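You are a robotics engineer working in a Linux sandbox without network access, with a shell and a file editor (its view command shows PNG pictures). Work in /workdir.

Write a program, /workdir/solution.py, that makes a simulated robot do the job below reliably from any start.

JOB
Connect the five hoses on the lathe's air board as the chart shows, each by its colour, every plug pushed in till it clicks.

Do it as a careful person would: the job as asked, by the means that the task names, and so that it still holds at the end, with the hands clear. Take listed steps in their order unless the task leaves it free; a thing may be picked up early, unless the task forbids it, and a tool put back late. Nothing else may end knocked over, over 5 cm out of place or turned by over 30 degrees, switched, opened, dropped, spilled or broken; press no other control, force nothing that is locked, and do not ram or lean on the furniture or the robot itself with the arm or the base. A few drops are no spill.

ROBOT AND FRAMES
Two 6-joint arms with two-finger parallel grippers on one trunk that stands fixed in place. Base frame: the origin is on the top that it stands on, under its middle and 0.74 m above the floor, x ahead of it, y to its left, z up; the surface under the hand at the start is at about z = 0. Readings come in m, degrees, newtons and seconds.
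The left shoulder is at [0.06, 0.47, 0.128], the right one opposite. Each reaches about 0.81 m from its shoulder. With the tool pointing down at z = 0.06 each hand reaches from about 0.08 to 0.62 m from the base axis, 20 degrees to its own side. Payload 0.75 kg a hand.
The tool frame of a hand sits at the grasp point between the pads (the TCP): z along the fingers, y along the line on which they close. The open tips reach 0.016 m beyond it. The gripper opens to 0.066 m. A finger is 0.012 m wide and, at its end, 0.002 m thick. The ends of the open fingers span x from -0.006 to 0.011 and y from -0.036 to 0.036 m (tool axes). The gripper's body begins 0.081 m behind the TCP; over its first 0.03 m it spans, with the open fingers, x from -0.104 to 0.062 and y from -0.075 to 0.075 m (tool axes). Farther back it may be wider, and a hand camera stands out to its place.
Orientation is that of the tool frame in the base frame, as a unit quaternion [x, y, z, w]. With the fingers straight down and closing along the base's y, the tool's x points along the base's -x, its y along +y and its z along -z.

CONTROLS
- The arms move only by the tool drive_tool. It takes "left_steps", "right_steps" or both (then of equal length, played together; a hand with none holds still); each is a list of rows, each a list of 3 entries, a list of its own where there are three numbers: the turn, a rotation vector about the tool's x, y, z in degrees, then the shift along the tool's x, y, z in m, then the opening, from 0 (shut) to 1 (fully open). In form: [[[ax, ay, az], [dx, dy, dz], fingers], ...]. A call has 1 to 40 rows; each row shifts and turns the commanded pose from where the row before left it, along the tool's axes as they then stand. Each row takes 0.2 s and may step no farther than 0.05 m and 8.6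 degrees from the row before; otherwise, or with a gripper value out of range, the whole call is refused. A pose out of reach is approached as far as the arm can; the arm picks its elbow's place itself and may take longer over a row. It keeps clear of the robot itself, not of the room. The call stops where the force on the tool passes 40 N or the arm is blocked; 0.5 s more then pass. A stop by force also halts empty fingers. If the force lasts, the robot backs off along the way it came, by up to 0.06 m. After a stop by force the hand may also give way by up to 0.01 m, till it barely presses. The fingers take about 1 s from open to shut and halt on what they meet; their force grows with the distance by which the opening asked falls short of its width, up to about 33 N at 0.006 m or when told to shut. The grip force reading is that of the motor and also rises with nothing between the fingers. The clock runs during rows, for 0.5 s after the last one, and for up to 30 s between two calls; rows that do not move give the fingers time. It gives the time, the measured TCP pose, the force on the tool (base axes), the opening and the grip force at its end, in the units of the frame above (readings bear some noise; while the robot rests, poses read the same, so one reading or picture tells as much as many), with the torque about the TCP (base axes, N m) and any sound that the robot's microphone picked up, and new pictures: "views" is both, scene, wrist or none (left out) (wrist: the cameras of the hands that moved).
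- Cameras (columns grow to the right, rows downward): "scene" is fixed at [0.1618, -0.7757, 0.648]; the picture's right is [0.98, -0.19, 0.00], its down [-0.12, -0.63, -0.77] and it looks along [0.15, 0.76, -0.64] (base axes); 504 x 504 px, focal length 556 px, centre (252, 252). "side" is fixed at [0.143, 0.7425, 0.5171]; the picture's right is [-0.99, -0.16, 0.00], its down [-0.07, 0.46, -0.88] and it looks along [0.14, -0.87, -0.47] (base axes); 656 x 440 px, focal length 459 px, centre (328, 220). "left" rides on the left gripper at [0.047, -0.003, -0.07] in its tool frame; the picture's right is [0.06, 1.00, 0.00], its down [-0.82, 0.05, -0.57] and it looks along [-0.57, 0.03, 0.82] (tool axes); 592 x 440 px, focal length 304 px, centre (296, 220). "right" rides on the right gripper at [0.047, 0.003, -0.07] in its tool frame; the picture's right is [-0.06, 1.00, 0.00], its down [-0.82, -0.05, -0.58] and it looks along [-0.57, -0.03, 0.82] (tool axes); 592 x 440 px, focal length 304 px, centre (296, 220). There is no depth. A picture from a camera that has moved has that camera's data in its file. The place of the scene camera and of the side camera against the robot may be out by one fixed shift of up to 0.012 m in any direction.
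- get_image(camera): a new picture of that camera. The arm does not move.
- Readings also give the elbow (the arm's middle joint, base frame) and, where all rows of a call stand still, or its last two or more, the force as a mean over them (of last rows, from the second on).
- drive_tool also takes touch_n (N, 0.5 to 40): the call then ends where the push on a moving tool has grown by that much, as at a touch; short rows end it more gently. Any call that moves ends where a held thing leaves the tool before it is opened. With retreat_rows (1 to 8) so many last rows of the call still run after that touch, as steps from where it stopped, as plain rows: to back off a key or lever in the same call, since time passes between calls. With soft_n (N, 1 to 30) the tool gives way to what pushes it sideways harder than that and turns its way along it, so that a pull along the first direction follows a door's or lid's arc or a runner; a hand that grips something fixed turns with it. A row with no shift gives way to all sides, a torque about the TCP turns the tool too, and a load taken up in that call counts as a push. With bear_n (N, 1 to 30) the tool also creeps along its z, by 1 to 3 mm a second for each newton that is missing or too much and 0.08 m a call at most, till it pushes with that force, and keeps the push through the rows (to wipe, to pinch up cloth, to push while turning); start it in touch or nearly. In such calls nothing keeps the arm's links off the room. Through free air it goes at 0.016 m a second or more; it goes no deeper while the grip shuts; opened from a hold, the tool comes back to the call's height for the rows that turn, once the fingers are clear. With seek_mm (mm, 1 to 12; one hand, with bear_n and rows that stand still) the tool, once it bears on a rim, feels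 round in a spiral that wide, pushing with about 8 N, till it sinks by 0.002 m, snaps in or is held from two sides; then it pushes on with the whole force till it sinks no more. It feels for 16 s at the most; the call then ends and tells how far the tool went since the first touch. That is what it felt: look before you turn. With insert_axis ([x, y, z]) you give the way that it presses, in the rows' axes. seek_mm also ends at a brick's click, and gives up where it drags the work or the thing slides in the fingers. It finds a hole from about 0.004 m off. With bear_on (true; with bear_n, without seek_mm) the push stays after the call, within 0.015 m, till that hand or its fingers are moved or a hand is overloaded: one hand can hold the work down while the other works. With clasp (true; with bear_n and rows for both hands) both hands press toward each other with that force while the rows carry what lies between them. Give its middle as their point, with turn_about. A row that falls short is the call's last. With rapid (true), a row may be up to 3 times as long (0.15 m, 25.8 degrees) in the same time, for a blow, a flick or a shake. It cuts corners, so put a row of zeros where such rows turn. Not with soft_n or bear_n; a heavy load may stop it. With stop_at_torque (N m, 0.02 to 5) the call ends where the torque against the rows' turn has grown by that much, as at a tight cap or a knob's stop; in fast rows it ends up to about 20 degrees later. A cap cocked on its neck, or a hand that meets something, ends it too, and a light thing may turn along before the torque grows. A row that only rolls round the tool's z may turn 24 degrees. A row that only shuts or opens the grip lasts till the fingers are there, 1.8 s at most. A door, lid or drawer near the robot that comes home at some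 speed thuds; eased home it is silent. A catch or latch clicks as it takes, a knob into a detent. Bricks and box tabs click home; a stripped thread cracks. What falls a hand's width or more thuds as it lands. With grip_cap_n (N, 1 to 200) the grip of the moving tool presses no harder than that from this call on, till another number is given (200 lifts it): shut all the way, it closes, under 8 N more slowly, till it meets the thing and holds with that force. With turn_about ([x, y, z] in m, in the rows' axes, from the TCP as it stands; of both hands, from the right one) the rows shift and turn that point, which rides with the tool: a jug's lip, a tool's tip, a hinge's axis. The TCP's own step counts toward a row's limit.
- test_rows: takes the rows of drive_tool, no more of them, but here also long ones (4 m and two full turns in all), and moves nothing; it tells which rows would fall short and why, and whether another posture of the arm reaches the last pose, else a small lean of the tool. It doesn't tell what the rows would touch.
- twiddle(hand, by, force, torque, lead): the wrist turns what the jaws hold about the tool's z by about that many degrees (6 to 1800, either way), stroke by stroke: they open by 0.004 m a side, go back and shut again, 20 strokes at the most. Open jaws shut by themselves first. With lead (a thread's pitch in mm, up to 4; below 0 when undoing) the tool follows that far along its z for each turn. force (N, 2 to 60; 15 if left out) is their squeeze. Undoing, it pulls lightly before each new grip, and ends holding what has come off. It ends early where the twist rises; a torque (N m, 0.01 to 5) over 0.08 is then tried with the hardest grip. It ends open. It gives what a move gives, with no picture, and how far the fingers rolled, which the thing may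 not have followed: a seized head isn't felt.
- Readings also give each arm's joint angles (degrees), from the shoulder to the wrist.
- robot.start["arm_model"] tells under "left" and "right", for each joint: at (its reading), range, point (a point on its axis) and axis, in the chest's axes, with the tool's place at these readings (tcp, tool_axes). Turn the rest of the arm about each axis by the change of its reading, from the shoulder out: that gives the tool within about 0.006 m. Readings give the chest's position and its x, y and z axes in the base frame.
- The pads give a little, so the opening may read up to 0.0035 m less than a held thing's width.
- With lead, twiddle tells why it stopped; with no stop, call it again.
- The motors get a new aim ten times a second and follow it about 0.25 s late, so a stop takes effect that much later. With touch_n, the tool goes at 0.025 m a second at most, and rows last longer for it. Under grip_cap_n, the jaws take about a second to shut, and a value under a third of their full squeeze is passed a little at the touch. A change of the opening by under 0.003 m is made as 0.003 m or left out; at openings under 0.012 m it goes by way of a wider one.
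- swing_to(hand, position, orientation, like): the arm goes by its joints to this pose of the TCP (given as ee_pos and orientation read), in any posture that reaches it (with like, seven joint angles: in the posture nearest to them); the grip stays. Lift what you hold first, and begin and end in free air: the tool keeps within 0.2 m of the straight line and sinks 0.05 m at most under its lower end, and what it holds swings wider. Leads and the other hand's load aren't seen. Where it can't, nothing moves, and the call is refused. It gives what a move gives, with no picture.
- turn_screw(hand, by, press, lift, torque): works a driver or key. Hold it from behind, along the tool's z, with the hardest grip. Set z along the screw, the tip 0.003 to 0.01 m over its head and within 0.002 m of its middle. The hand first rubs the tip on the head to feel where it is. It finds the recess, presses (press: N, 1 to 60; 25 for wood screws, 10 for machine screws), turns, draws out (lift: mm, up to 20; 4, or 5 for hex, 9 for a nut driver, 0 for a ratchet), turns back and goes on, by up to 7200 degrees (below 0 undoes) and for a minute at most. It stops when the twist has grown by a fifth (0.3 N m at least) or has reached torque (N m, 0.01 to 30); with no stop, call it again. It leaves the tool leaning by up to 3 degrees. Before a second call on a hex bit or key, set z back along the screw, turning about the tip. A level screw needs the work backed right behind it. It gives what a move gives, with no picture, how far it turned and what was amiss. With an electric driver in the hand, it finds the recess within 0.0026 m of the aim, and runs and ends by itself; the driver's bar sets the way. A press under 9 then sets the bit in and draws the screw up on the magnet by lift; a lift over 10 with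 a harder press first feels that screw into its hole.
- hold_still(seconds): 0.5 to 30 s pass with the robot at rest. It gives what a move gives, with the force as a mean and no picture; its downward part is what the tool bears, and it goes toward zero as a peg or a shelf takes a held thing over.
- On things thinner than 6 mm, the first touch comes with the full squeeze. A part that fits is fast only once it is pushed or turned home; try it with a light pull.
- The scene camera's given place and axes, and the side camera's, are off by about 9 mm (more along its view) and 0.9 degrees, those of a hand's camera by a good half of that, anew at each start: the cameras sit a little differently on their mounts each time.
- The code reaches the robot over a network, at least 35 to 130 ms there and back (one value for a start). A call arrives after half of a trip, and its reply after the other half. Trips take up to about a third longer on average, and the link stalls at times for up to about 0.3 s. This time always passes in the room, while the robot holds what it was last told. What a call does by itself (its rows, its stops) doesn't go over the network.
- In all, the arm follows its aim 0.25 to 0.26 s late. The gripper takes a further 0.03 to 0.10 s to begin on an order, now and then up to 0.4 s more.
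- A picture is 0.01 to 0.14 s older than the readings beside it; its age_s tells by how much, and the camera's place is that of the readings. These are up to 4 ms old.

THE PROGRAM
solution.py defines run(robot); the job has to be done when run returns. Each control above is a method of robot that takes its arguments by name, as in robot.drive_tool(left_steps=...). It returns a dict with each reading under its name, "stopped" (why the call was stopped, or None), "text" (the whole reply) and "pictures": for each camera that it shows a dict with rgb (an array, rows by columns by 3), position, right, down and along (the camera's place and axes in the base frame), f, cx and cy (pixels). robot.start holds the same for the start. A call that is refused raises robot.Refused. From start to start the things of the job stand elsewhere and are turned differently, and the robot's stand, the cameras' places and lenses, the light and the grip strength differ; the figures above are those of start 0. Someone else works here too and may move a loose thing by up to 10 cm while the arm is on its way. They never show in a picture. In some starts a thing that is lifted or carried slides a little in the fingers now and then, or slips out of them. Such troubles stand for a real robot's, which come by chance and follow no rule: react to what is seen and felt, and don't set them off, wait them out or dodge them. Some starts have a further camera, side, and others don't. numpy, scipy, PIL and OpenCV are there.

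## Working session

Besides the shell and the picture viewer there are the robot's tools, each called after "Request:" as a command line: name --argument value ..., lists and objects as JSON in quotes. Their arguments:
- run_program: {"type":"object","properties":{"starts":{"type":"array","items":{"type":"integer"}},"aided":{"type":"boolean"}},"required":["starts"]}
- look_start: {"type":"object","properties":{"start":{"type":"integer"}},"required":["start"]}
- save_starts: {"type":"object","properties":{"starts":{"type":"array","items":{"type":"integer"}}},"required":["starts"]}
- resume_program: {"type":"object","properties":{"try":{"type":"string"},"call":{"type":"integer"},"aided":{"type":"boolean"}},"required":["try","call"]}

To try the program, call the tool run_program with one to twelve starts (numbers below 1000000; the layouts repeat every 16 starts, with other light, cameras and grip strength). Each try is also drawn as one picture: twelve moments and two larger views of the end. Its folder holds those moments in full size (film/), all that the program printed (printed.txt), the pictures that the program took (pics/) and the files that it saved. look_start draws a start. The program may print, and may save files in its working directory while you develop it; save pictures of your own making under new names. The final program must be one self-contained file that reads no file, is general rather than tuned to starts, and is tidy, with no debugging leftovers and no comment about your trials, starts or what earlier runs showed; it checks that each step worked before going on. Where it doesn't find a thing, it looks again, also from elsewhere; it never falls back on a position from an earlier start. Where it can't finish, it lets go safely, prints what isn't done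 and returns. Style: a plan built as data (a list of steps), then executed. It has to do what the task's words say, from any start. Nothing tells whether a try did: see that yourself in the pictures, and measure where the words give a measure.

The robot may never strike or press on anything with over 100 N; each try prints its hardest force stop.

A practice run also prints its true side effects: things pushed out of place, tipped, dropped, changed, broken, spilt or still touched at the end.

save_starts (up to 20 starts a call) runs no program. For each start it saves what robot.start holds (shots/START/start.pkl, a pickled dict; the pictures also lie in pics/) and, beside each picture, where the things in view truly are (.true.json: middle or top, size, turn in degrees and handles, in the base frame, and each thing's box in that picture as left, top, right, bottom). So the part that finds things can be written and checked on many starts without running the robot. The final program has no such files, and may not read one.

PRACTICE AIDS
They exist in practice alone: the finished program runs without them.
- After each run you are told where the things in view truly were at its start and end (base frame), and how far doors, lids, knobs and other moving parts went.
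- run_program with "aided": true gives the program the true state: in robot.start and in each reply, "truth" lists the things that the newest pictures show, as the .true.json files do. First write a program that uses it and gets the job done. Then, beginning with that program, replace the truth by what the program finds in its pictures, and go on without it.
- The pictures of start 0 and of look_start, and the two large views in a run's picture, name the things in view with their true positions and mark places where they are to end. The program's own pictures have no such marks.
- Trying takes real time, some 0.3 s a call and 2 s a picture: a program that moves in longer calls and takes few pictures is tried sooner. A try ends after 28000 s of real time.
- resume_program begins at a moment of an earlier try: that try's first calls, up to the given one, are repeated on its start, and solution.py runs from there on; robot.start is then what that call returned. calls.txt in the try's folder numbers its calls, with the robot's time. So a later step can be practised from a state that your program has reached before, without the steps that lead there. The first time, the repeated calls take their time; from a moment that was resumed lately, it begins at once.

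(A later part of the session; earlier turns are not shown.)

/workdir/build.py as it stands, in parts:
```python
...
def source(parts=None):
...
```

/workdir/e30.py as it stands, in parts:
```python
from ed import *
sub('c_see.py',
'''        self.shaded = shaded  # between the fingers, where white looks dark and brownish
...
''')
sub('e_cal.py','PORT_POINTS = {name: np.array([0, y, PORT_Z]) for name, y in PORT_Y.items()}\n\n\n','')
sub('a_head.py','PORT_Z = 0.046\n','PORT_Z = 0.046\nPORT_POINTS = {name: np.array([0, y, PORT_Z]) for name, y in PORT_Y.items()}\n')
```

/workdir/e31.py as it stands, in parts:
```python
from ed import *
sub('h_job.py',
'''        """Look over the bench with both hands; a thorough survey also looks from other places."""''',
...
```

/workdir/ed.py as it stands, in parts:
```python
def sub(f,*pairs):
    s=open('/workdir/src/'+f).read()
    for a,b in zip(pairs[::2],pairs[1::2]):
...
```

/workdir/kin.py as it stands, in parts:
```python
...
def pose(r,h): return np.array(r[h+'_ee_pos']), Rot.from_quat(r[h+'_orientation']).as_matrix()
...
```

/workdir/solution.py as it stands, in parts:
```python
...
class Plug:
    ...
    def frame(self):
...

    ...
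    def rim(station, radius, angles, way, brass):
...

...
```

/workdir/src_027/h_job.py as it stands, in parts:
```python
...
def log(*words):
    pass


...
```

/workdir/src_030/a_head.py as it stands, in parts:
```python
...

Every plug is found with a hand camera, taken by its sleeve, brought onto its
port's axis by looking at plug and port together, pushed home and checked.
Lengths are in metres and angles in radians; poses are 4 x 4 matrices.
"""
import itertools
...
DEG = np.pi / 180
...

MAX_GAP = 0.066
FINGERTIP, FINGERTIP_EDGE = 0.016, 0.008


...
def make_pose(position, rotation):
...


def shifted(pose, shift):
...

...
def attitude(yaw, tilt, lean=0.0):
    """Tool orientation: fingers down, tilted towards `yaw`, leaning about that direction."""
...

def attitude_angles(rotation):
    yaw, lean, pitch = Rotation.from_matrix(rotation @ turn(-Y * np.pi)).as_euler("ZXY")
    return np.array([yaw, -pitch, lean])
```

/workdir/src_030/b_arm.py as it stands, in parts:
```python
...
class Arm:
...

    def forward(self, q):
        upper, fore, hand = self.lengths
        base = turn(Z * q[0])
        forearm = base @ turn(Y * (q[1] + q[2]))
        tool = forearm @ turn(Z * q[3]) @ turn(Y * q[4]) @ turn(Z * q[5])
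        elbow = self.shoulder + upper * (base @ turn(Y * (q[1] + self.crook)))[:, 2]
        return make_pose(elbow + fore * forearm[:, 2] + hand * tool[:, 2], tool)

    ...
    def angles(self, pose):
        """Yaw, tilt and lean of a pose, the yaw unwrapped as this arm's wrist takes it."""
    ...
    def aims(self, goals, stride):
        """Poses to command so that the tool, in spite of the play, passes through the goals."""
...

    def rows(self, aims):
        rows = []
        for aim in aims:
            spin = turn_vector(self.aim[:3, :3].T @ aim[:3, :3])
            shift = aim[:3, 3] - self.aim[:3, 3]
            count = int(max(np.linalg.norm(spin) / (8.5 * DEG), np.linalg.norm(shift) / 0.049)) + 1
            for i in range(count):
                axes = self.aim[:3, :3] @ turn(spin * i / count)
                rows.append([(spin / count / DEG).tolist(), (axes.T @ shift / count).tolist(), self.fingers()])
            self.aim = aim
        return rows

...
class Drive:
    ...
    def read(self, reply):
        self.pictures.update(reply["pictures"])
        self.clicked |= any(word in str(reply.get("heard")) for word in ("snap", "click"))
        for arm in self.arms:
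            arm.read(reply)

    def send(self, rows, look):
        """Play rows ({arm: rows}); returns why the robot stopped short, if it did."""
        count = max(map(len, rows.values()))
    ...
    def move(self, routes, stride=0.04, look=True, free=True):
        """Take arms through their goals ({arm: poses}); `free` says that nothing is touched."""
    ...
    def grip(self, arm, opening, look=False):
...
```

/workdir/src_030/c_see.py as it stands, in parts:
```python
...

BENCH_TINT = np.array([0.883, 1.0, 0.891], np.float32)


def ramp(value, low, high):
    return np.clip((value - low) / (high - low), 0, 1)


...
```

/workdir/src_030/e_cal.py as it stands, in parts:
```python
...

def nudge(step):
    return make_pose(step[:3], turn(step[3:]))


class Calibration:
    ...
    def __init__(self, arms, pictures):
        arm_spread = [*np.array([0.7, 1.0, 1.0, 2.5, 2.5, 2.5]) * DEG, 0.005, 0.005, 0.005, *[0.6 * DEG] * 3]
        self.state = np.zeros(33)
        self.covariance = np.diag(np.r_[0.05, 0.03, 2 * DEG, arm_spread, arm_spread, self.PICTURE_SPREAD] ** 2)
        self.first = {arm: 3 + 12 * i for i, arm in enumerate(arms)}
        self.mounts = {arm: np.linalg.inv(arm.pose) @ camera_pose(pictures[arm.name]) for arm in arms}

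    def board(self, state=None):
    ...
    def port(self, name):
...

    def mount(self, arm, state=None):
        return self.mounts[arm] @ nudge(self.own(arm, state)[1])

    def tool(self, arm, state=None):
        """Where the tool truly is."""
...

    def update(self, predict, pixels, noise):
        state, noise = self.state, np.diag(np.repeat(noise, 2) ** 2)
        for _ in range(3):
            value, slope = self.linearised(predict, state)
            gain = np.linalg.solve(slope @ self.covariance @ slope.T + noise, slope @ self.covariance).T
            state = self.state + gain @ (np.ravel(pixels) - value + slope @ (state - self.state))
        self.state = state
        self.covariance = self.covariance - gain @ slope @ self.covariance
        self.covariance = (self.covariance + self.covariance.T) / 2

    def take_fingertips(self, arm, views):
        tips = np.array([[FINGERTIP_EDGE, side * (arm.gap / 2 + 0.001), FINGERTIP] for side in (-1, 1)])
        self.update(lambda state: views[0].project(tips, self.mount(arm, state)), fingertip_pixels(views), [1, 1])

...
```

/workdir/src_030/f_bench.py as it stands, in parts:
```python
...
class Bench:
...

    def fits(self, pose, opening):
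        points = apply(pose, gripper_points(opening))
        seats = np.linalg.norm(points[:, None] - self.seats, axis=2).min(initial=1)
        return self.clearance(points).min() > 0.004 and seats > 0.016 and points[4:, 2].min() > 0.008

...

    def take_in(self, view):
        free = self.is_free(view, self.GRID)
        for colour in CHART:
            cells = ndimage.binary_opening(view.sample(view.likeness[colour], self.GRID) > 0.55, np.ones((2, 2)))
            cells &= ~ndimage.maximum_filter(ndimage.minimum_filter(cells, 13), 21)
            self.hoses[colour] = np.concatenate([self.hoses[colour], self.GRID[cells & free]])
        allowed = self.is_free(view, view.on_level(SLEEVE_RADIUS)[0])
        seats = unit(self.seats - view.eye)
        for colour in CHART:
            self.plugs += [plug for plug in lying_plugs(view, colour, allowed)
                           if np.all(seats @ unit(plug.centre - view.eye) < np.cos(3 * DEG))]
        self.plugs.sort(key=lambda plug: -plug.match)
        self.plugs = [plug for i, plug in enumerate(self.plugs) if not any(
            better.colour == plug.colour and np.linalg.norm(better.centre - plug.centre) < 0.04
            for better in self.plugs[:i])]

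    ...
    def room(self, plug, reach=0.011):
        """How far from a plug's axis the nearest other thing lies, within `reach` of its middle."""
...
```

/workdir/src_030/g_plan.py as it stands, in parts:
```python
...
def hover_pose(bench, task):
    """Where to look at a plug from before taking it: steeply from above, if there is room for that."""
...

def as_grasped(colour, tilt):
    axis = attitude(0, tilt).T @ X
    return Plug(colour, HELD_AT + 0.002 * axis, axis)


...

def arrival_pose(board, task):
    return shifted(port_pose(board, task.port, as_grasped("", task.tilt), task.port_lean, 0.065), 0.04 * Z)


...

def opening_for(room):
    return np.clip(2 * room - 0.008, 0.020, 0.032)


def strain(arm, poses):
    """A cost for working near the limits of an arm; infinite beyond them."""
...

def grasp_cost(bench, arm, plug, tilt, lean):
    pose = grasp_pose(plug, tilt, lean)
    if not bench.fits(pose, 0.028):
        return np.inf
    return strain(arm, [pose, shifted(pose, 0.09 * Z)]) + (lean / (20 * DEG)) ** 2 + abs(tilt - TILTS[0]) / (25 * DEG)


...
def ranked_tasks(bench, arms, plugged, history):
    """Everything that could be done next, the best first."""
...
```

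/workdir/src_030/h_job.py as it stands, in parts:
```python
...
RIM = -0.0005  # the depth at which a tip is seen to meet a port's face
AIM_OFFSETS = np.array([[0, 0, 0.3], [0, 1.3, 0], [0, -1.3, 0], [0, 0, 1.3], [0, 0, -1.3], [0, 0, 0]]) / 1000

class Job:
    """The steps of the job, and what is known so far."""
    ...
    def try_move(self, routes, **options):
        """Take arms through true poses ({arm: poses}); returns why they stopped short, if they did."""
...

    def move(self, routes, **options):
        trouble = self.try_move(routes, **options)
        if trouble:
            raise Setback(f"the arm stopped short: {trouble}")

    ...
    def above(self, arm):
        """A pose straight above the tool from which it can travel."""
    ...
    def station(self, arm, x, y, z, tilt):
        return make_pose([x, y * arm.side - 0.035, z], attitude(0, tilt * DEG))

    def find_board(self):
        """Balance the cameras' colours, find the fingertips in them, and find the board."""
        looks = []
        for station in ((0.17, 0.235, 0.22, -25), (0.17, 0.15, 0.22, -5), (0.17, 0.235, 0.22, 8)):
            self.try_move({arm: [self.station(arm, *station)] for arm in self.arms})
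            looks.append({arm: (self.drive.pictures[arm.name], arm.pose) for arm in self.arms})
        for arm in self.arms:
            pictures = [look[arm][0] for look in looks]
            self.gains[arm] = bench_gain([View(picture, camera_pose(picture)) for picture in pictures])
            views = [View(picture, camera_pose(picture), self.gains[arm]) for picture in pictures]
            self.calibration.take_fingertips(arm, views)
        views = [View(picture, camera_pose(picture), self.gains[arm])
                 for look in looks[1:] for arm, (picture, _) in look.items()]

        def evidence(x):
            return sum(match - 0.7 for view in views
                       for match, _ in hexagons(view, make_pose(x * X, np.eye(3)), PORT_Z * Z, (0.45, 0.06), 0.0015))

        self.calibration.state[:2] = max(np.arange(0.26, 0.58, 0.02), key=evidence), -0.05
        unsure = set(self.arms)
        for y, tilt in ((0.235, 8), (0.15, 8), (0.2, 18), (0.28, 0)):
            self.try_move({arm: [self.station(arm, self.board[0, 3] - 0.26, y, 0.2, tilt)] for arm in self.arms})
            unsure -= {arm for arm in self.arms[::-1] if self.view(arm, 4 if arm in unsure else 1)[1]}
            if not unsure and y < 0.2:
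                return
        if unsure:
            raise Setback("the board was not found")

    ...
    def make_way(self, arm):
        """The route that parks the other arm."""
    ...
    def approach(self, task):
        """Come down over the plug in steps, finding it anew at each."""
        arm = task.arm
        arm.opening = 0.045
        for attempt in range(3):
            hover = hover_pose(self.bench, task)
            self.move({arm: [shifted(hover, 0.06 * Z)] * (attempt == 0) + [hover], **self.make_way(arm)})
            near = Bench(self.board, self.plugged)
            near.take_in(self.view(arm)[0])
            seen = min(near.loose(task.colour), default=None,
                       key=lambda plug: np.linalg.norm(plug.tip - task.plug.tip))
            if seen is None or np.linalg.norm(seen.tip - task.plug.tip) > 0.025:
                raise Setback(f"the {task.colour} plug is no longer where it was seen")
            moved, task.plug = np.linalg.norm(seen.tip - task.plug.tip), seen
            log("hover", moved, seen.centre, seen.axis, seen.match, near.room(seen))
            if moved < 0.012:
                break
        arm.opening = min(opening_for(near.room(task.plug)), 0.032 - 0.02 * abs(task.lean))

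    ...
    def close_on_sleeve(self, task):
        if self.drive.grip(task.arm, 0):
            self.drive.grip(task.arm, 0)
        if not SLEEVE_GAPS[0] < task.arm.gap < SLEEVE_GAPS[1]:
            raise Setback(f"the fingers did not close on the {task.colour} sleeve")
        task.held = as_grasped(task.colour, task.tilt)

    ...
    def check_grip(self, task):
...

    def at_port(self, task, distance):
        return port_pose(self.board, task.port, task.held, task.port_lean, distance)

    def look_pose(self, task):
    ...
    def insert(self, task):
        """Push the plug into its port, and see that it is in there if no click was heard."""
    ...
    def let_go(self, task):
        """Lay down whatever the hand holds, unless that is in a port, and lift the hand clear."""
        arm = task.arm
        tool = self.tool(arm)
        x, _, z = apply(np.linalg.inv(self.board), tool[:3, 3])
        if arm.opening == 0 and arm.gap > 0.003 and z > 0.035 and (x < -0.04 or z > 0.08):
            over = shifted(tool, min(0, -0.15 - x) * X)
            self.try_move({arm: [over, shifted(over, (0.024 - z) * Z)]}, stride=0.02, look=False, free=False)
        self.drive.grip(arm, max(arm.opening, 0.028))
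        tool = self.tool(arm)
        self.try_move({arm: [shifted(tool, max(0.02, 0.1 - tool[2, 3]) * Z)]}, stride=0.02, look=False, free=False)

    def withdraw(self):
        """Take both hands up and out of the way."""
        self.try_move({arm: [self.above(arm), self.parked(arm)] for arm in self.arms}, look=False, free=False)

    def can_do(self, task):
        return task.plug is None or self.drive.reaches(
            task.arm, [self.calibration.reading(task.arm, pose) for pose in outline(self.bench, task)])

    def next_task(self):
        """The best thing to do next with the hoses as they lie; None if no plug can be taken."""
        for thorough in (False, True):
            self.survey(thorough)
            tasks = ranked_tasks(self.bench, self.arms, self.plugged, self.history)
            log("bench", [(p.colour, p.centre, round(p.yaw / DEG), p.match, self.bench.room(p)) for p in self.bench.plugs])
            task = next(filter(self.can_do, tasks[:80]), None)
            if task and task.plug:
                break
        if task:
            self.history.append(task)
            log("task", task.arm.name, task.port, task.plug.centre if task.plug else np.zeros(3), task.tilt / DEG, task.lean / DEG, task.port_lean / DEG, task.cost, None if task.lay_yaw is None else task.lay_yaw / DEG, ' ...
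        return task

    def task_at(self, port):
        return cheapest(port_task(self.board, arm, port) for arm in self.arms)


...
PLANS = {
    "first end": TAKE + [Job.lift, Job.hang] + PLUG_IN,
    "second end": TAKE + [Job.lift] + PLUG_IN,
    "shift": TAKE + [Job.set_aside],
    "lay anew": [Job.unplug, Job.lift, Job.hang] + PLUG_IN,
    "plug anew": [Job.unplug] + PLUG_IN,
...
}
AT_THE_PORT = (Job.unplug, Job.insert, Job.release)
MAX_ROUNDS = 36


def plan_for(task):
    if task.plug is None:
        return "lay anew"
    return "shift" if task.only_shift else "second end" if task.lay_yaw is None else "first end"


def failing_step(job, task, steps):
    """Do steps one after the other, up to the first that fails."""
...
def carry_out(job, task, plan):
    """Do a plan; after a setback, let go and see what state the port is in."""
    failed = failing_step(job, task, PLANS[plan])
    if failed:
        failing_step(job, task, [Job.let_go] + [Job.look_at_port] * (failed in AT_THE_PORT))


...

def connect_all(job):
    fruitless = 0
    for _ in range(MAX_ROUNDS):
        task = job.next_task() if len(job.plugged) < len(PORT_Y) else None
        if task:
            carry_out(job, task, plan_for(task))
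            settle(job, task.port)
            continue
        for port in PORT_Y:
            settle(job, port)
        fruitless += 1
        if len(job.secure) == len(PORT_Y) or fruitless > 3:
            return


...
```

```bash
cd /workdir && cat > e32.py <<'E'
from ed import *
def doc(f,head,text,indent=4):
    sub(f,head+'\n',head+'\n'+' '*indent+'"""'+text+'"""\n')
sub('a_head.py','''Every plug is found with a hand camera, taken by its sleeve, brought onto its
port's axis by looking at plug and port together, pushed home and checked.
Lengths are in metres and angles in radians; poses are 4 x 4 matrices.
''','''The hand cameras find the board and the loose plugs. Each plug is taken by its sleeve, brought onto
its port's axis by looking at plug and port together, pushed till it clicks, and checked from above.
The steps for this are listed in PLANS, at the end. After each plan the bench is surveyed anew.

Lengths are in metres and angles in radians; poses are 4 x 4 matrices.
''',
'''MAX_GAP = 0.066
FINGERTIP, FINGERTIP_EDGE = 0.016, 0.008
''','''# The gripper: its widest opening, and a fingertip's corner along the tool's z and x.
MAX_GAP = 0.066
FINGERTIP, FINGERTIP_EDGE = 0.016, 0.008
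''')
doc('a_head.py','def attitude_angles(rotation):','The yaw, tilt and lean of a tool orientation.')
doc('b_arm.py','    def forward(self, q):','The tool pose at these joint angles.',8)
doc('b_arm.py','    def rows(self, aims):',"The drive's rows that take the commanded pose through these aims.",8)
doc('c_see.py','def ramp(value, low, high):','0 at `low`, 1 at `high` and beyond.')
sub('c_see.py','BENCH_TINT = np.array([0.883, 1.0, 0.891], np.float32)','BENCH_TINT = np.array([0.883, 1.0, 0.891], np.float32)  # its paint in neutral light')
doc('e_cal.py','def nudge(step):','The pose given by three shifts and three turns.')
sub('e_cal.py','np.r_[0.05, 0.03, 2 * DEG,','np.r_[0.05, 0.08, 4 * DEG,')
doc('e_cal.py','    def mount(self, arm, state=None):',"The camera's pose in the tool frame.",8)
doc('e_cal.py','    def update(self, predict, pixels, noise):','Take in pixels that `predict` works out from a state.',8)
doc('e_cal.py','    def take_fingertips(self, arm, views):',"Correct a camera's mount by where the open fingers show in it.",8)
doc('f_bench.py','    def fits(self, pose, opening):','Whether there is room for the gripper at a pose.',8)
doc('f_bench.py','    def take_in(self, view):','Add the hoses and loose plugs that show in a view; of a plug seen twice, the better fit is kept.',8)
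doc('g_plan.py','def as_grasped(colour, tilt):','Where a plug is expected in the tool frame after a grasp at this tilt.')
doc('g_plan.py','def arrival_pose(board, task):','The tool pose, a little above and before the port, to which a plug is carried.')
doc('g_plan.py','def grasp_cost(bench, arm, plug, tilt, lean):','A cost for a strained or slanted grasp; infinite where the hand has no room.')
sub('g_plan.py','''def opening_for(room):
    return np.clip(2 * room - 0.008, 0.020, 0.032)


''','')
sub('h_job.py','''        arm.opening = min(opening_for(near.room(task.plug)), 0.032 - 0.02 * abs(task.lean))''',
'''        arm.opening = min(max(2 * near.room(task.plug) - 0.008, 0.02), 0.032 - 0.02 * abs(task.lean))''',
'''        return make_pose([x, y * arm.side - 0.035, z], attitude(0, tilt * DEG))''',
'''        """A pose to look from: y is to the arm's own side of a line between the robot and the board's middle."""
        return make_pose([x, y * arm.side + 0.6 * self.board[1, 3], z], attitude(0, tilt * DEG))''',
'self.calibration.state[:2] = max(np.arange(0.26, 0.58, 0.02), key=evidence), -0.05','self.calibration.state[0] = max(np.arange(0.26, 0.58, 0.02), key=evidence)',
'''        def evidence(x):
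''','''        def evidence(x):
            """How well hexagons show on a face at this distance."""
''',
'''        """Lay down whatever the hand holds, unless that is in a port, and lift the hand clear."""
        arm = task.arm
''','''        self.free_hand(task.arm)

    def free_hand(self, arm):
        """Lay down whatever a hand holds, unless that is in a port, and lift the hand clear."""
''',
'''        """Take both hands up and out of the way."""
''','''        """Take both hands, empty, up and out of the way."""
        for arm in self.arms:
            if arm.opening == 0:
                self.free_hand(arm)
''',
'''            tasks = ranked_tasks(self.bench, self.arms, self.plugged, self.history)
''','''            tasks = ranked_tasks(self.bench, self.arms, self.plugged, self.history)
''',
'''AIM_OFFSETS =''','''# Where to aim next, beside the seen place, after each touch on a port's rim.
AIM_OFFSETS =''',
'''AT_THE_PORT = (Job.unplug, Job.insert, Job.release)
''','''AT_THE_PORT = (Job.unplug, Job.insert, Job.release)  # steps after whose failure a port's state is unknown
''',
'''def plan_for(task):
''','''def plan_for(task):
    """The name of the plan that does a task."""
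''',
'''def connect_all(job):
''','''def connect_all(job):
    """Do the best task there is, again and again; when none is left, inspect every port once more."""
''',
'''    def at_port(self, task, distance):
''','''    def at_port(self, task, distance):
        """The tool pose that has the plug's tip at a distance from its port."""
''',
'''    def task_at(self, port):
''','''    def task_at(self, port):
        """A task on the plug that is in a port, for the arm that serves it best."""
''',
'''    def can_do(self, task):
''','''    def can_do(self, task):
        """Whether the robot finds a task's poses within its reach."""
''',
'''    def move(self, routes, **options):
''','''    def move(self, routes, **options):
        """As try_move, but stopping short is a setback."""
''',
'''            for arm in self.arms:
                arm.opening = MAX_GAP
            self.try_move({arm: [self.above(arm)] * bool(self.tool(arm)[2, 3] < 0.18) + [self.station(arm, *station)]
                           for arm in self.arms})
''','''            routes = {arm: [self.station(arm, *station)] for arm in self.arms}
            for arm in self.arms:
                arm.opening = MAX_GAP
                if self.tool(arm)[2, 3] < 0.18:
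                    routes[arm].insert(0, self.above(arm))
            self.try_move(routes)
''',
'''        for attempt in range(3):
            hover = hover_pose(self.bench, task)
            self.move({arm: [shifted(hover, 0.06 * Z)] * (attempt == 0) + [hover], **self.make_way(arm)})
''','''        for attempt in range(3):
            hover = hover_pose(self.bench, task)
            route = [hover] if attempt else [shifted(hover, 0.06 * Z), hover]
            self.move({arm: route, **self.make_way(arm)})
''',
'''        failing_step(job, task, [Job.let_go] + [Job.look_at_port] * (failed in AT_THE_PORT))
''','''        failing_step(job, task, [Job.let_go, Job.look_at_port] if failed in AT_THE_PORT else [Job.let_go])
''',
'''        if self.drive.grip(task.arm, 0):
            self.drive.grip(task.arm, 0)
''','''        """Shut the fingers, once more if a stop by force has halted them, and check what they hold."""
        if self.drive.grip(task.arm, 0):
            self.drive.grip(task.arm, 0)
''')
E
python3 e32.py && cat > final.py <<'E'
"""solution.py without logging"""
import build,re
s=''.join(l for l in build.source().splitlines(True) if not re.match(r'\s*log\(',l))
assert 'log(' not in s;compile(s,'s','exec');open('/workdir/solution.py','w').write(s);open('/workdir/final_copy.py','w').write(s)
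E
python3 final.py && python3 lint.py solution.py; wc solution.py; sed -n '/^# -* doing it/,$p' solution.py | sed -n 1,260p
```

```text
undefined set()
unused {'__init__'}
attrs never set set()
long []
 1556  9047 73361 solution.py
# ---------------------------------------------------------------- doing it

TRAVEL_HEIGHT = 0.21
SLEEVE_GAPS = (0.0115, 0.016)  # what the opening reads with a sleeve in the fingers
HOME_DEPTHS = (0.0093, 0.0114)  # seen less deep than the first, a stem is not latched; deeper than the second, it is
FORCE_LIMIT = 36  # newtons as read, the joints' friction included
FIRM, GENTLE = 36, 14  # the most newtons for a stem that is in its hole, and for one that may be on the rim
FEED, FEED_STIFFNESS = 0.00125, 2300  # a step of a push, and the newtons that a metre of lag is turned into
RIM = -0.0005  # the depth at which a tip is seen to meet a port's face
# Where to aim next, beside the seen place, after each touch on a port's rim.
AIM_OFFSETS = np.array([[0, 0, 0.3], [0, 1.3, 0], [0, -1.3, 0], [0, 0, 1.3], [0, 0, -1.3], [0, 0, 0]]) / 1000


class Job:
    """The steps of the job, and what is known so far."""

    def __init__(self, robot):
        self.drive = Drive(robot)
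        self.arms = self.drive.arms
        self.calibration = Calibration(self.arms, self.drive.pictures)
        self.gains = {}
        self.plugged = set()
        self.clicked = set()  # ports whose plug was heard to click
        self.secure = set()  # ports whose plug was seen home, with nothing carried since
        self.history = []  # the tasks that have been begun
        self.search_lanes = itertools.cycle([(0.15, 0.36), (0.19, 0.31), (0.13, 0.4)])
        self.bench = None

    @property
    def board(self):
        return self.calibration.board()

    def tool(self, arm):
        return self.calibration.tool(arm)

    def try_move(self, routes, **options):
        """Take arms through true poses ({arm: poses}); returns why they stopped short, if they did."""
        return self.drive.move({arm: [self.calibration.reading(arm, pose) for pose in poses]
                                for arm, poses in routes.items()}, **options)

    def move(self, routes, **options):
        """As try_move, but stopping short is a setback."""
        trouble = self.try_move(routes, **options)
        if trouble:
            raise Setback(f"the arm stopped short: {trouble}")

    def creep(self, arm, pose):
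        """Go slowly to a pose at which the tool may touch something, making up for what it falls short."""
        goal = pose
        for _ in range(3):
            self.try_move({arm: [goal]}, stride=0.008, look=False, free=False)
            miss = (pose - self.tool(arm))[:3, 3]
            if abs(miss[2]) < 0.003 or arm.force[2] > 13:
                return
            goal = shifted(goal, miss)

    def view(self, arm, needed=1, shaded=False):
        """The hand camera's latest picture and the open ports in it, which also refine the calibration."""
        self.calibration.new_picture()
        view = View(self.drive.pictures[arm.name], self.calibration.camera(arm), self.gains[arm], shaded)
        found = hexagons(view, self.board, PORT_Z * Z, (0.35, 0.02 if needed == 1 else 0.06), 0.0008)
        ports = self.calibration.take_ports(arm, view, found, needed, self.plugged)
        return view, ports

    def above(self, arm):
        """A pose straight above the tool from which it can travel."""
        tool = self.tool(arm)
        return next((pose for pose in (shifted(tool, max(0, height - tool[2, 3]) * Z)
                                       for height in np.arange(TRAVEL_HEIGHT, 0.1, -0.02))
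                     if arm.margin(pose) > 0), shifted(tool, 0.05 * Z))

    def parked(self, arm):
        return make_pose([0.25, 0.42 * arm.side, 0.25], attitude(0, 0))

    def station(self, arm, x, y, z, tilt):
        """A pose to look from: y is to the arm's own side of a line between the robot and the board's middle."""
        return make_pose([x, y * arm.side + 0.6 * self.board[1, 3], z], attitude(0, tilt * DEG))

    def find_board(self):
        """Balance the cameras' colours, find the fingertips in them, and find the board."""
        looks = []
        for station in ((0.17, 0.235, 0.22, -25), (0.17, 0.15, 0.22, -5), (0.17, 0.235, 0.22, 8)):
            self.try_move({arm: [self.station(arm, *station)] for arm in self.arms})
            looks.append({arm: (self.drive.pictures[arm.name], arm.pose) for arm in self.arms})
        for arm in self.arms:
            pictures = [look[arm][0] for look in looks]
            self.gains[arm] = bench_gain([View(picture, camera_pose(picture)) for picture in pictures])
            views = [View(picture, camera_pose(picture), self.gains[arm]) for picture in pictures]
            self.calibration.take_fingertips(arm, views)
        views = [View(picture, camera_pose(picture), self.gains[arm])
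                 for look in looks[1:] for arm, (picture, _) in look.items()]

        def evidence(x):
            """How well hexagons show on a face at this distance."""
            return sum(match - 0.7 for view in views
                       for match, _ in hexagons(view, make_pose(x * X, np.eye(3)), PORT_Z * Z, (0.45, 0.06), 0.0015))

        self.calibration.state[0] = max(np.arange(0.26, 0.58, 0.02), key=evidence)
        unsure = set(self.arms)
        for y, tilt in ((0.235, 8), (0.15, 8), (0.2, 18), (0.28, 0)):
            self.try_move({arm: [self.station(arm, self.board[0, 3] - 0.26, y, 0.2, tilt)] for arm in self.arms})
            unsure -= {arm for arm in self.arms[::-1] if self.view(arm, 4 if arm in unsure else 1)[1]}
            if not unsure and y < 0.2:
                return
        if unsure:
            raise Setback("the board was not found")

    def survey(self, thorough=False):
        """Look over the bench with both hands; a thorough survey also looks from other places each time."""
        face = self.board[0, 3]
        stations = [(face - 0.17, 0.235, 0.22, 16), (face - 0.17, 0.235, 0.25, -8), (face - 0.15, 0.235, 0.25, -34)]
        if thorough:
            inner, outer = next(self.search_lanes)
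            stations += [(face - 0.15, inner, 0.2, -20), (face - 0.1, inner, 0.2, 0), (face - 0.1, outer, 0.2, 0),
                         (face - 0.1, outer, 0.22, -25)]
        views = []
        for station in stations:
            routes = {arm: [self.station(arm, *station)] for arm in self.arms}
            for arm in self.arms:
                arm.opening = MAX_GAP
                if self.tool(arm)[2, 3] < 0.18:
                    routes[arm].insert(0, self.above(arm))
            self.try_move(routes)
            views += [self.view(arm)[0] for arm in self.arms]
        self.bench = Bench(self.board, self.plugged)
        for view in views:
            self.bench.take_in(view)

    def make_way(self, arm):
        """The route that parks the other arm."""
        idle = next(other for other in self.arms if other is not arm)
        far = np.linalg.norm((self.tool(idle) - self.parked(idle))[:3, 3]) > 0.03
        return {idle: [self.parked(idle)]} if far else {}

    def approach(self, task):
        """Come down over the plug in steps, finding it anew at each."""
        arm = task.arm
        arm.opening = 0.045
        for attempt in range(3):
            hover = hover_pose(self.bench, task)
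            route = [hover] if attempt else [shifted(hover, 0.06 * Z), hover]
            self.move({arm: route, **self.make_way(arm)})
            near = Bench(self.board, self.plugged)
            near.take_in(self.view(arm)[0])
            seen = min(near.loose(task.colour), default=None,
                       key=lambda plug: np.linalg.norm(plug.tip - task.plug.tip))
            if seen is None or np.linalg.norm(seen.tip - task.plug.tip) > 0.025:
                raise Setback(f"the {task.colour} plug is no longer where it was seen")
            moved, task.plug = np.linalg.norm(seen.tip - task.plug.tip), seen
            if moved < 0.012:
                break
        arm.opening = min(max(2 * near.room(task.plug) - 0.008, 0.02), 0.032 - 0.02 * abs(task.lean))

    def grasp(self, task):
        """Look once more from close by, go down to the bench and close the fingers on the sleeve."""
        arm = task.arm
        for _ in range(3):
            pose = grasp_pose(task.plug, task.tilt, task.lean)
            self.move({arm: [shifted(pose, 0.028 * Z)]}, stride=0.02)
            seen = refit_lying(self.view(arm, shaded=True)[0], task.plug)
            if seen.match < 0.8 * GOOD_MATCH:
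                raise Setback(f"the {task.colour} plug is no longer under the hand")
            moved, task.plug = np.linalg.norm(seen.tip - task.plug.tip), seen
            if moved < 0.004:
                break
        pose = grasp_pose(task.plug, task.tilt, task.lean)
        lowest = apply(pose, gripper_points(arm.opening))[:, 2].min()
        pose = shifted(pose, min(0, lowest + 0.0005) * pose[:3, 2])
        self.move({arm: [shifted(pose, 0.012 * Z)]}, stride=0.008, look=False)
        self.creep(arm, pose)
        self.close_on_sleeve(task)

    def close_on_sleeve(self, task):
        """Shut the fingers, once more if a stop by force has halted them, and check what they hold."""
        if self.drive.grip(task.arm, 0):
            self.drive.grip(task.arm, 0)
        if not SLEEVE_GAPS[0] < task.arm.gap < SLEEVE_GAPS[1]:
            raise Setback(f"the fingers did not close on the {task.colour} sleeve")
        task.held = as_grasped(task.colour, task.tilt)

    def set_aside(self, task):
        """Draw the plug towards the open middle of the bench and lay it down there."""
        self.secure.clear()
        plug = task.plug
        shift = np.array([self.board[0, 3] - 0.15, np.clip(plug.centre[1], -0.33, 0.3), SLEEVE_RADIUS]) - plug.centre
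        there = replace(plug, centre=plug.centre + shift * min(1, 0.11 / np.linalg.norm(shift)))
        down = grasp_pose(there, task.tilt, task.lean / 2)
        route = [shifted(self.tool(task.arm), 0.015 * Z), shifted(down, 0.025 * Z), shifted(down, 0.005 * Z)]
        self.move({task.arm: route}, stride=0.015, look=False)
        self.let_go(task)

    def straddle(self, task, distance):
        """Bring the open fingers down on either side of a plug that is in a port."""
        task.arm.opening = 0.028
        pose = self.at_port(task, distance)
        self.move({task.arm: [shifted(pose, -0.03 * pose[:3, 2])]}, stride=0.01, look=False)
        self.creep(task.arm, pose)

    def take_at_port(self, task, depth):
        """Close the fingers on the sleeve of a plug that is in a port; it droops if it is not far in."""
        droop = 14 * DEG * ramp(depth, 0.008, 0)
        task.held = as_grasped(task.colour, task.tilt + droop / 2)
        task.held.centre -= (0.003 + droop * TIP) * Z
        self.straddle(task, -max(depth, 0.003))
        self.close_on_sleeve(task)
        task.held = as_grasped(task.colour, task.tilt - droop / 2)
        task.held.centre -= 0.003 * Z

    def unplug(self, task):
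        """Take a plug by its sleeve and pull it out of its port."""
        self.take_at_port(task, self.look_at_port(task))
        self.clicked.discard(task.port)
        self.drive.clicked = False
        self.feed(task.arm, self.tool(task.arm), -1, 0.009)
        self.move({task.arm: [self.at_port(task, 0.04)]}, stride=0.008, look=False)
        self.plugged.discard(task.port)

    def check_grip(self, task):
        if task.arm.gap < SLEEVE_GAPS[0]:
            raise Setback(f"the {task.colour} plug has slipped out of the fingers")

    def look_at_held(self, task):
        """Find the plug in the fingers; returns the ports that show beside it."""
        arm = task.arm
        self.check_grip(task)
        _, ports = self.view(arm)
        view = View(self.drive.pictures[arm.name], self.calibration.mount(arm), self.gains[arm], shaded=True)
        for widen in (1, 2.5):
            spread = np.array([0.003 * widen, 0.0006, 0.002 * widen, 0, 3 * DEG * widen, 1.5 * DEG])
            across = np.cross(task.held.axis, Y)
            held = fit_plug(view, task.held, spread, np.array([task.held.axis, Y, across]).T, rounds=12, count=200)
            if held.match > GOOD_MATCH:
                break
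        if held.match < 0.7 * GOOD_MATCH:
            raise Setback(f"the {task.colour} plug is not seen in the fingers")
        task.held = held
        return ports

    def at_port(self, task, distance):
        """The tool pose that has the plug's tip at a distance from its port."""
        return port_pose(self.board, task.port, task.held, task.port_lean, distance)

    def look_pose(self, task):
        """Before the port, so that the camera sees it between the fingers."""
        pose = self.at_port(task, LOOK_DISTANCE)
        return shifted(pose, pose[:3, 1] * 0.6 * self.calibration.mount(task.arm)[1, 3])

    def lift(self, task):
        """Lift the plug and draw it clear of the board."""
        self.secure.clear()
        self.move({task.arm: lifting_route(self.board, self.tool(task.arm))}, stride=0.03, look=False)
        self.check_grip(task)

    def hang(self, task):
        """Hold the plug high till the hose hangs still, so that it will lie straight behind it."""
        self.move({task.arm: [hanging_pose(self.board, task.port, task.tilt, task.lay_yaw)]}, stride=0.025, look=False)
        self.drive.wait(2)
        self.check_grip(task)

    def carry(self, task):
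```

```bash
cd /workdir && python3 - <<'E'
from ed import *
sub('h_job.py','''stride=0.008, look=False)
        self.plugged.discard(task.port)
''','''stride=0.008, look=False)
        self.check_grip(task)
        self.plugged.discard(task.port)
''')
E
python3 final.py && python3 lint.py solution.py; md5sum solution.py; cp -r src src_031; sed -n '/    def carry(self/,$p' solution.py
```

```text
undefined set()
unused {'__init__'}
attrs never set set()
long []
3a998b310e824c889cbd20d4489207bd  solution.py
    def carry(self, task):
        """Bring the plug before its port."""
        self.move({task.arm: [arrival_pose(self.board, task)]}, stride=0.03)
        self.look_at_held(task)

    def align(self, task):
        """Look at plug and port together until a further look changes nothing."""
        arm = task.arm
        for _ in range(5):
            if arm.margin(self.at_port(task, -SEAT_DEPTH)) < 0 or np.abs(task.held.centre - HELD_AT).max() > 0.014:
                raise Setback(f"the {task.colour} plug sits badly in the fingers")
            self.move({arm: [self.look_pose(task)]}, stride=0.015)
            ports = self.look_at_held(task)
            off = np.linalg.norm(apply(self.look_pose(task), task.held.tip) - apply(self.tool(arm), task.held.tip))
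            if task.port in ports and off < 0.003:
                return
        if task.port not in ports:
            raise Setback(f"port {task.port} cannot be seen")

    def tip_offset(self, task):
        """The held plug's tip, from the port, in the board's axes."""
        tip = apply(self.calibration.tool_in_picture(task.arm), task.held.tip)
        return apply(np.linalg.inv(self.board), tip) - PORT_POINTS[task.port]

    def insert(self, task):
        """Push the plug into its port, and see that it is in there if no click was heard."""
        self.drive.clicked = False
        for _ in range(3):
            self.align(task)
            if not self.enter(task):
                continue
            if self.drive.clicked:
                return
            self.drive.relax(task.arm, look=True)
            self.look_at_held(task)
            if self.tip_offset(task)[0] > 0.003:
                return
            self.draw_back(task.arm)
        raise Setback(f"the {task.colour} plug does not enter port {task.port}")

    def enter(self, task):
        """Feed the plug into its port; returns whether it got past the rim.

        Where it meets the rim, it is drawn back and tried a little to one side. A picture tells least
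        about distances along the line of sight, and the touch on the rim makes up for that.
        """
        arm = task.arm
        at_face = self.at_port(task, 0) @ np.linalg.inv(nudge(self.calibration.state[self.calibration.PICTURE]))
        sight = self.calibration.port(task.port) - self.calibration.camera(arm)[:3, 3]
        aside = np.zeros(3)
        for offset in AIM_OFFSETS:
            for distance in (0.014, 0.008):
                self.try_move({arm: [shifted(at_face, aside - distance * X)]}, stride=0.008, look=False)
            if self.feed(arm, shifted(at_face, aside), 1, SEAT_DEPTH + 0.004, held=True):
                return True
            touch = (self.tool(arm) - at_face)[0, 3] - RIM
            aside = sight / sight[0] * np.clip(touch, -0.004, 0.004) + offset
            self.draw_back(arm)
        return False

    def draw_back(self, arm):
        """Back off from a port, far enough for the joints to take up their play when coming again."""
        tool = self.tool(arm)
        route = [shifted(tool, -0.015 * X), shifted(tool, -0.04 * X + 0.012 * Z)]
        self.try_move({arm: route}, stride=0.01, look=False, free=False)

    def feed(self, arm, line, way, end, held=False):
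        """Feed the tool along the ports' axis through the pose `line`, inwards (1) or outwards (-1), up to `end`.

        Whatever the tool lags behind is turned into a straight push, which grows till a plug clicks.
        A plug that is `held` is left to the hole to guide. Returns False if it was stopped at the rim.
        """
        way = way * self.board[:3, 0]
        fed, steer, relief = (self.tool(arm) - line)[:3, 3] @ way, np.zeros(3), np.zeros(3)
        while not self.drive.clicked:
            off = (self.tool(arm) - line)[:3, 3]
            gone = off @ way
            force = max(0, fed - gone) * FEED_STIFFNESS
            if held and gone < 0.002 and force > GENTLE:
                return False
            if gone > end or force > FIRM or np.linalg.norm(arm.force) > FORCE_LIMIT:
                break
            if not held or gone < -0.0025:
                steer = np.clip(steer - 0.6 * (off - gone * way), -0.004, 0.004)
            if force > 12:
                relief += 0.3 * (arm.force - (arm.force @ way) * way)
            pose = self.calibration.reading(arm, shifted(line, (min(fed, gone) + FEED) * way + steer))
            fed += FEED
            if self.drive.push(arm, pose, way, force * way + relief):
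                break
        self.drive.relax(arm)
        return True

    def release(self, task):
        """Open the fingers and draw them off the plug."""
        self.drive.grip(task.arm, 0.028)
        tool = self.tool(task.arm)
        self.move({task.arm: [shifted(tool, -0.03 * tool[:3, 2])]}, stride=0.015, look=False)

    def look_at_port(self, task):
        """See from above how deep a port's plug is in it, from further places if it does not show well."""
        arm, port = task.arm, PORT_POINTS[task.port]
        arm.opening = MAX_GAP
        if self.make_way(arm):
            self.try_move(self.make_way(arm), look=False)
        self.plugged.add(task.port)
        for back, tilt in ((0.04, 8), (0.06, 18), (0.03, 3)):
            pose = self.board @ make_pose(port + [-back, 0, 0.06], attitude(0, tilt * DEG, task.port_lean))
            self.try_move({arm: [pose]}, stride=0.025)
            view, _ = self.view(arm, shaded=True)
            if any(match > OPEN_MATCH for match, _ in hexagons(view, self.board, port, (0.004, 0.004), 0.0004)):
                break
            depth, match = seated_plug(view, self.board, task.port, task.colour)
            if match > 0.8 * GOOD_MATCH:
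                return depth
        else:
            if task.port in self.clicked:
                raise Setback(f"the plug in port {task.port} cannot be seen")
        self.plugged.discard(task.port)
        self.clicked.discard(task.port)
        raise Setback(f"port {task.port} is empty")

    def make_sure(self, task):
        """Check that a plug is home, and press it there if not.

        It counts as home if it was heard to click and is still seen to be in,
        or if it is seen to be right in and two more presses have changed nothing.
        """
        presses = [self.press_shoulder, self.press_sleeve] * 2
        for count in range(len(presses) + 1):
            if self.drive.clicked:
                self.clicked.add(task.port)
                self.drive.clicked = False
            depth = self.look_at_port(task)
            if depth > HOME_DEPTHS[0] and task.port in self.clicked or depth > HOME_DEPTHS[1] and count >= 2:
                self.secure.add(task.port)
                return
            if count == len(presses) or depth < 0.004:
                break
            presses[count](task, depth)
            self.release(task)
        raise Setback(f"the plug in port {task.port} does not go home")

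    def press_sleeve(self, task, depth):
        """Take a new hold on the sleeve and push."""
        self.take_at_port(task, depth)
        self.feed(task.arm, self.tool(task.arm), 1, SEAT_DEPTH + 0.004 - depth)

    def press_shoulder(self, task, depth):
        """Close the fingers loosely behind the sleeve, their edges upright, and push on its shoulder."""
        task.held = as_grasped(task.colour, 15 * DEG)
        task.held.centre += 0.019 * task.held.axis - 0.004 * Z
        self.straddle(task, 0.004 - depth)
        self.drive.grip(task.arm, 0.0095)
        self.feed(task.arm, self.at_port(task, -depth), 1, SEAT_DEPTH + 0.005 - depth)

    def let_go(self, task):
        self.free_hand(task.arm)

    def free_hand(self, arm):
        """Lay down whatever a hand holds, unless that is in a port, and lift the hand clear."""
        tool = self.tool(arm)
        x, _, z = apply(np.linalg.inv(self.board), tool[:3, 3])
        if arm.opening == 0 and arm.gap > 0.003 and z > 0.035 and (x < -0.04 or z > 0.08):
            over = shifted(tool, min(0, -0.15 - x) * X)
            self.try_move({arm: [over, shifted(over, (0.024 - z) * Z)]}, stride=0.02, look=False, free=False)
        self.drive.grip(arm, max(arm.opening, 0.028))
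        tool = self.tool(arm)
        self.try_move({arm: [shifted(tool, max(0.02, 0.1 - tool[2, 3]) * Z)]}, stride=0.02, look=False, free=False)

    def withdraw(self):
        """Take both hands, empty, up and out of the way."""
        for arm in self.arms:
            if arm.opening == 0:
                self.free_hand(arm)
        self.try_move({arm: [self.above(arm), self.parked(arm)] for arm in self.arms}, look=False, free=False)

    def can_do(self, task):
        """Whether the robot finds a task's poses within its reach."""
        return task.plug is None or self.drive.reaches(
            task.arm, [self.calibration.reading(task.arm, pose) for pose in outline(self.bench, task)])

    def next_task(self):
        """The best thing to do next with the hoses as they lie; None if no plug can be taken."""
        for thorough in (False, True):
            self.survey(thorough)
            tasks = ranked_tasks(self.bench, self.arms, self.plugged, self.history)
            task = next(filter(self.can_do, tasks[:80]), None)
            if task and task.plug:
                break
        if task:
            self.history.append(task)
        return task

    def task_at(self, port):
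        """A task on the plug that is in a port, for the arm that serves it best."""
        return cheapest(port_task(self.board, arm, port) for arm in self.arms)


# ---------------------------------------------------------------- the plan

TAKE = [Job.approach, Job.grasp]
PLUG_IN = [Job.carry, Job.insert, Job.release, Job.make_sure]
PLANS = {
    "first end": TAKE + [Job.lift, Job.hang] + PLUG_IN,
    "second end": TAKE + [Job.lift] + PLUG_IN,
    "shift": TAKE + [Job.set_aside],
    "lay anew": [Job.unplug, Job.lift, Job.hang] + PLUG_IN,
    "plug anew": [Job.unplug] + PLUG_IN,
    "inspect": [Job.make_sure],
}
AT_THE_PORT = (Job.unplug, Job.insert, Job.release)  # steps after whose failure a port's state is unknown
MAX_ROUNDS = 36


def plan_for(task):
    """The name of the plan that does a task."""
    if task.plug is None:
        return "lay anew"
    return "shift" if task.only_shift else "second end" if task.lay_yaw is None else "first end"


def failing_step(job, task, steps):
    """Do steps one after the other, up to the first that fails."""
    for step in steps:
        try:
            step(job, task)
        except Setback as setback:
            print(f"Setback at port {task.port}: {setback}.")
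            return step
    return None


def carry_out(job, task, plan):
    """Do a plan; after a setback, let go and see what state the port is in."""
    failed = failing_step(job, task, PLANS[plan])
    if failed:
        failing_step(job, task, [Job.let_go, Job.look_at_port] if failed in AT_THE_PORT else [Job.let_go])


def settle(job, port):
    """See to it that the plug in a port is home, plugging it anew if pressing does not help."""
    for plan in ("inspect", "plug anew"):
        if port in job.plugged - job.secure:
            carry_out(job, job.task_at(port), plan)


def connect_all(job):
    """Do the best task there is, again and again; when none is left, inspect every port once more."""
    fruitless = 0
    for _ in range(MAX_ROUNDS):
        task = job.next_task() if len(job.plugged) < len(PORT_Y) else None
        if task:
            carry_out(job, task, plan_for(task))
            settle(job, task.port)
            continue
        for port in PORT_Y:
            settle(job, port)
        fruitless += 1
        if len(job.secure) == len(PORT_Y) or fruitless > 3:
            return


def run(robot):
    job = Job(robot)
    try:
        job.find_board()
        connect_all(job)
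    except (Setback, robot.Refused) as reason:
        print(f"Stopped: {reason}.")
    job.withdraw()
    for colour, ports in CHART.items():
        if not job.secure.issuperset(ports):
            print(f"Not done: the {colour} hose from {ports[0]} to {ports[1]}.")
```

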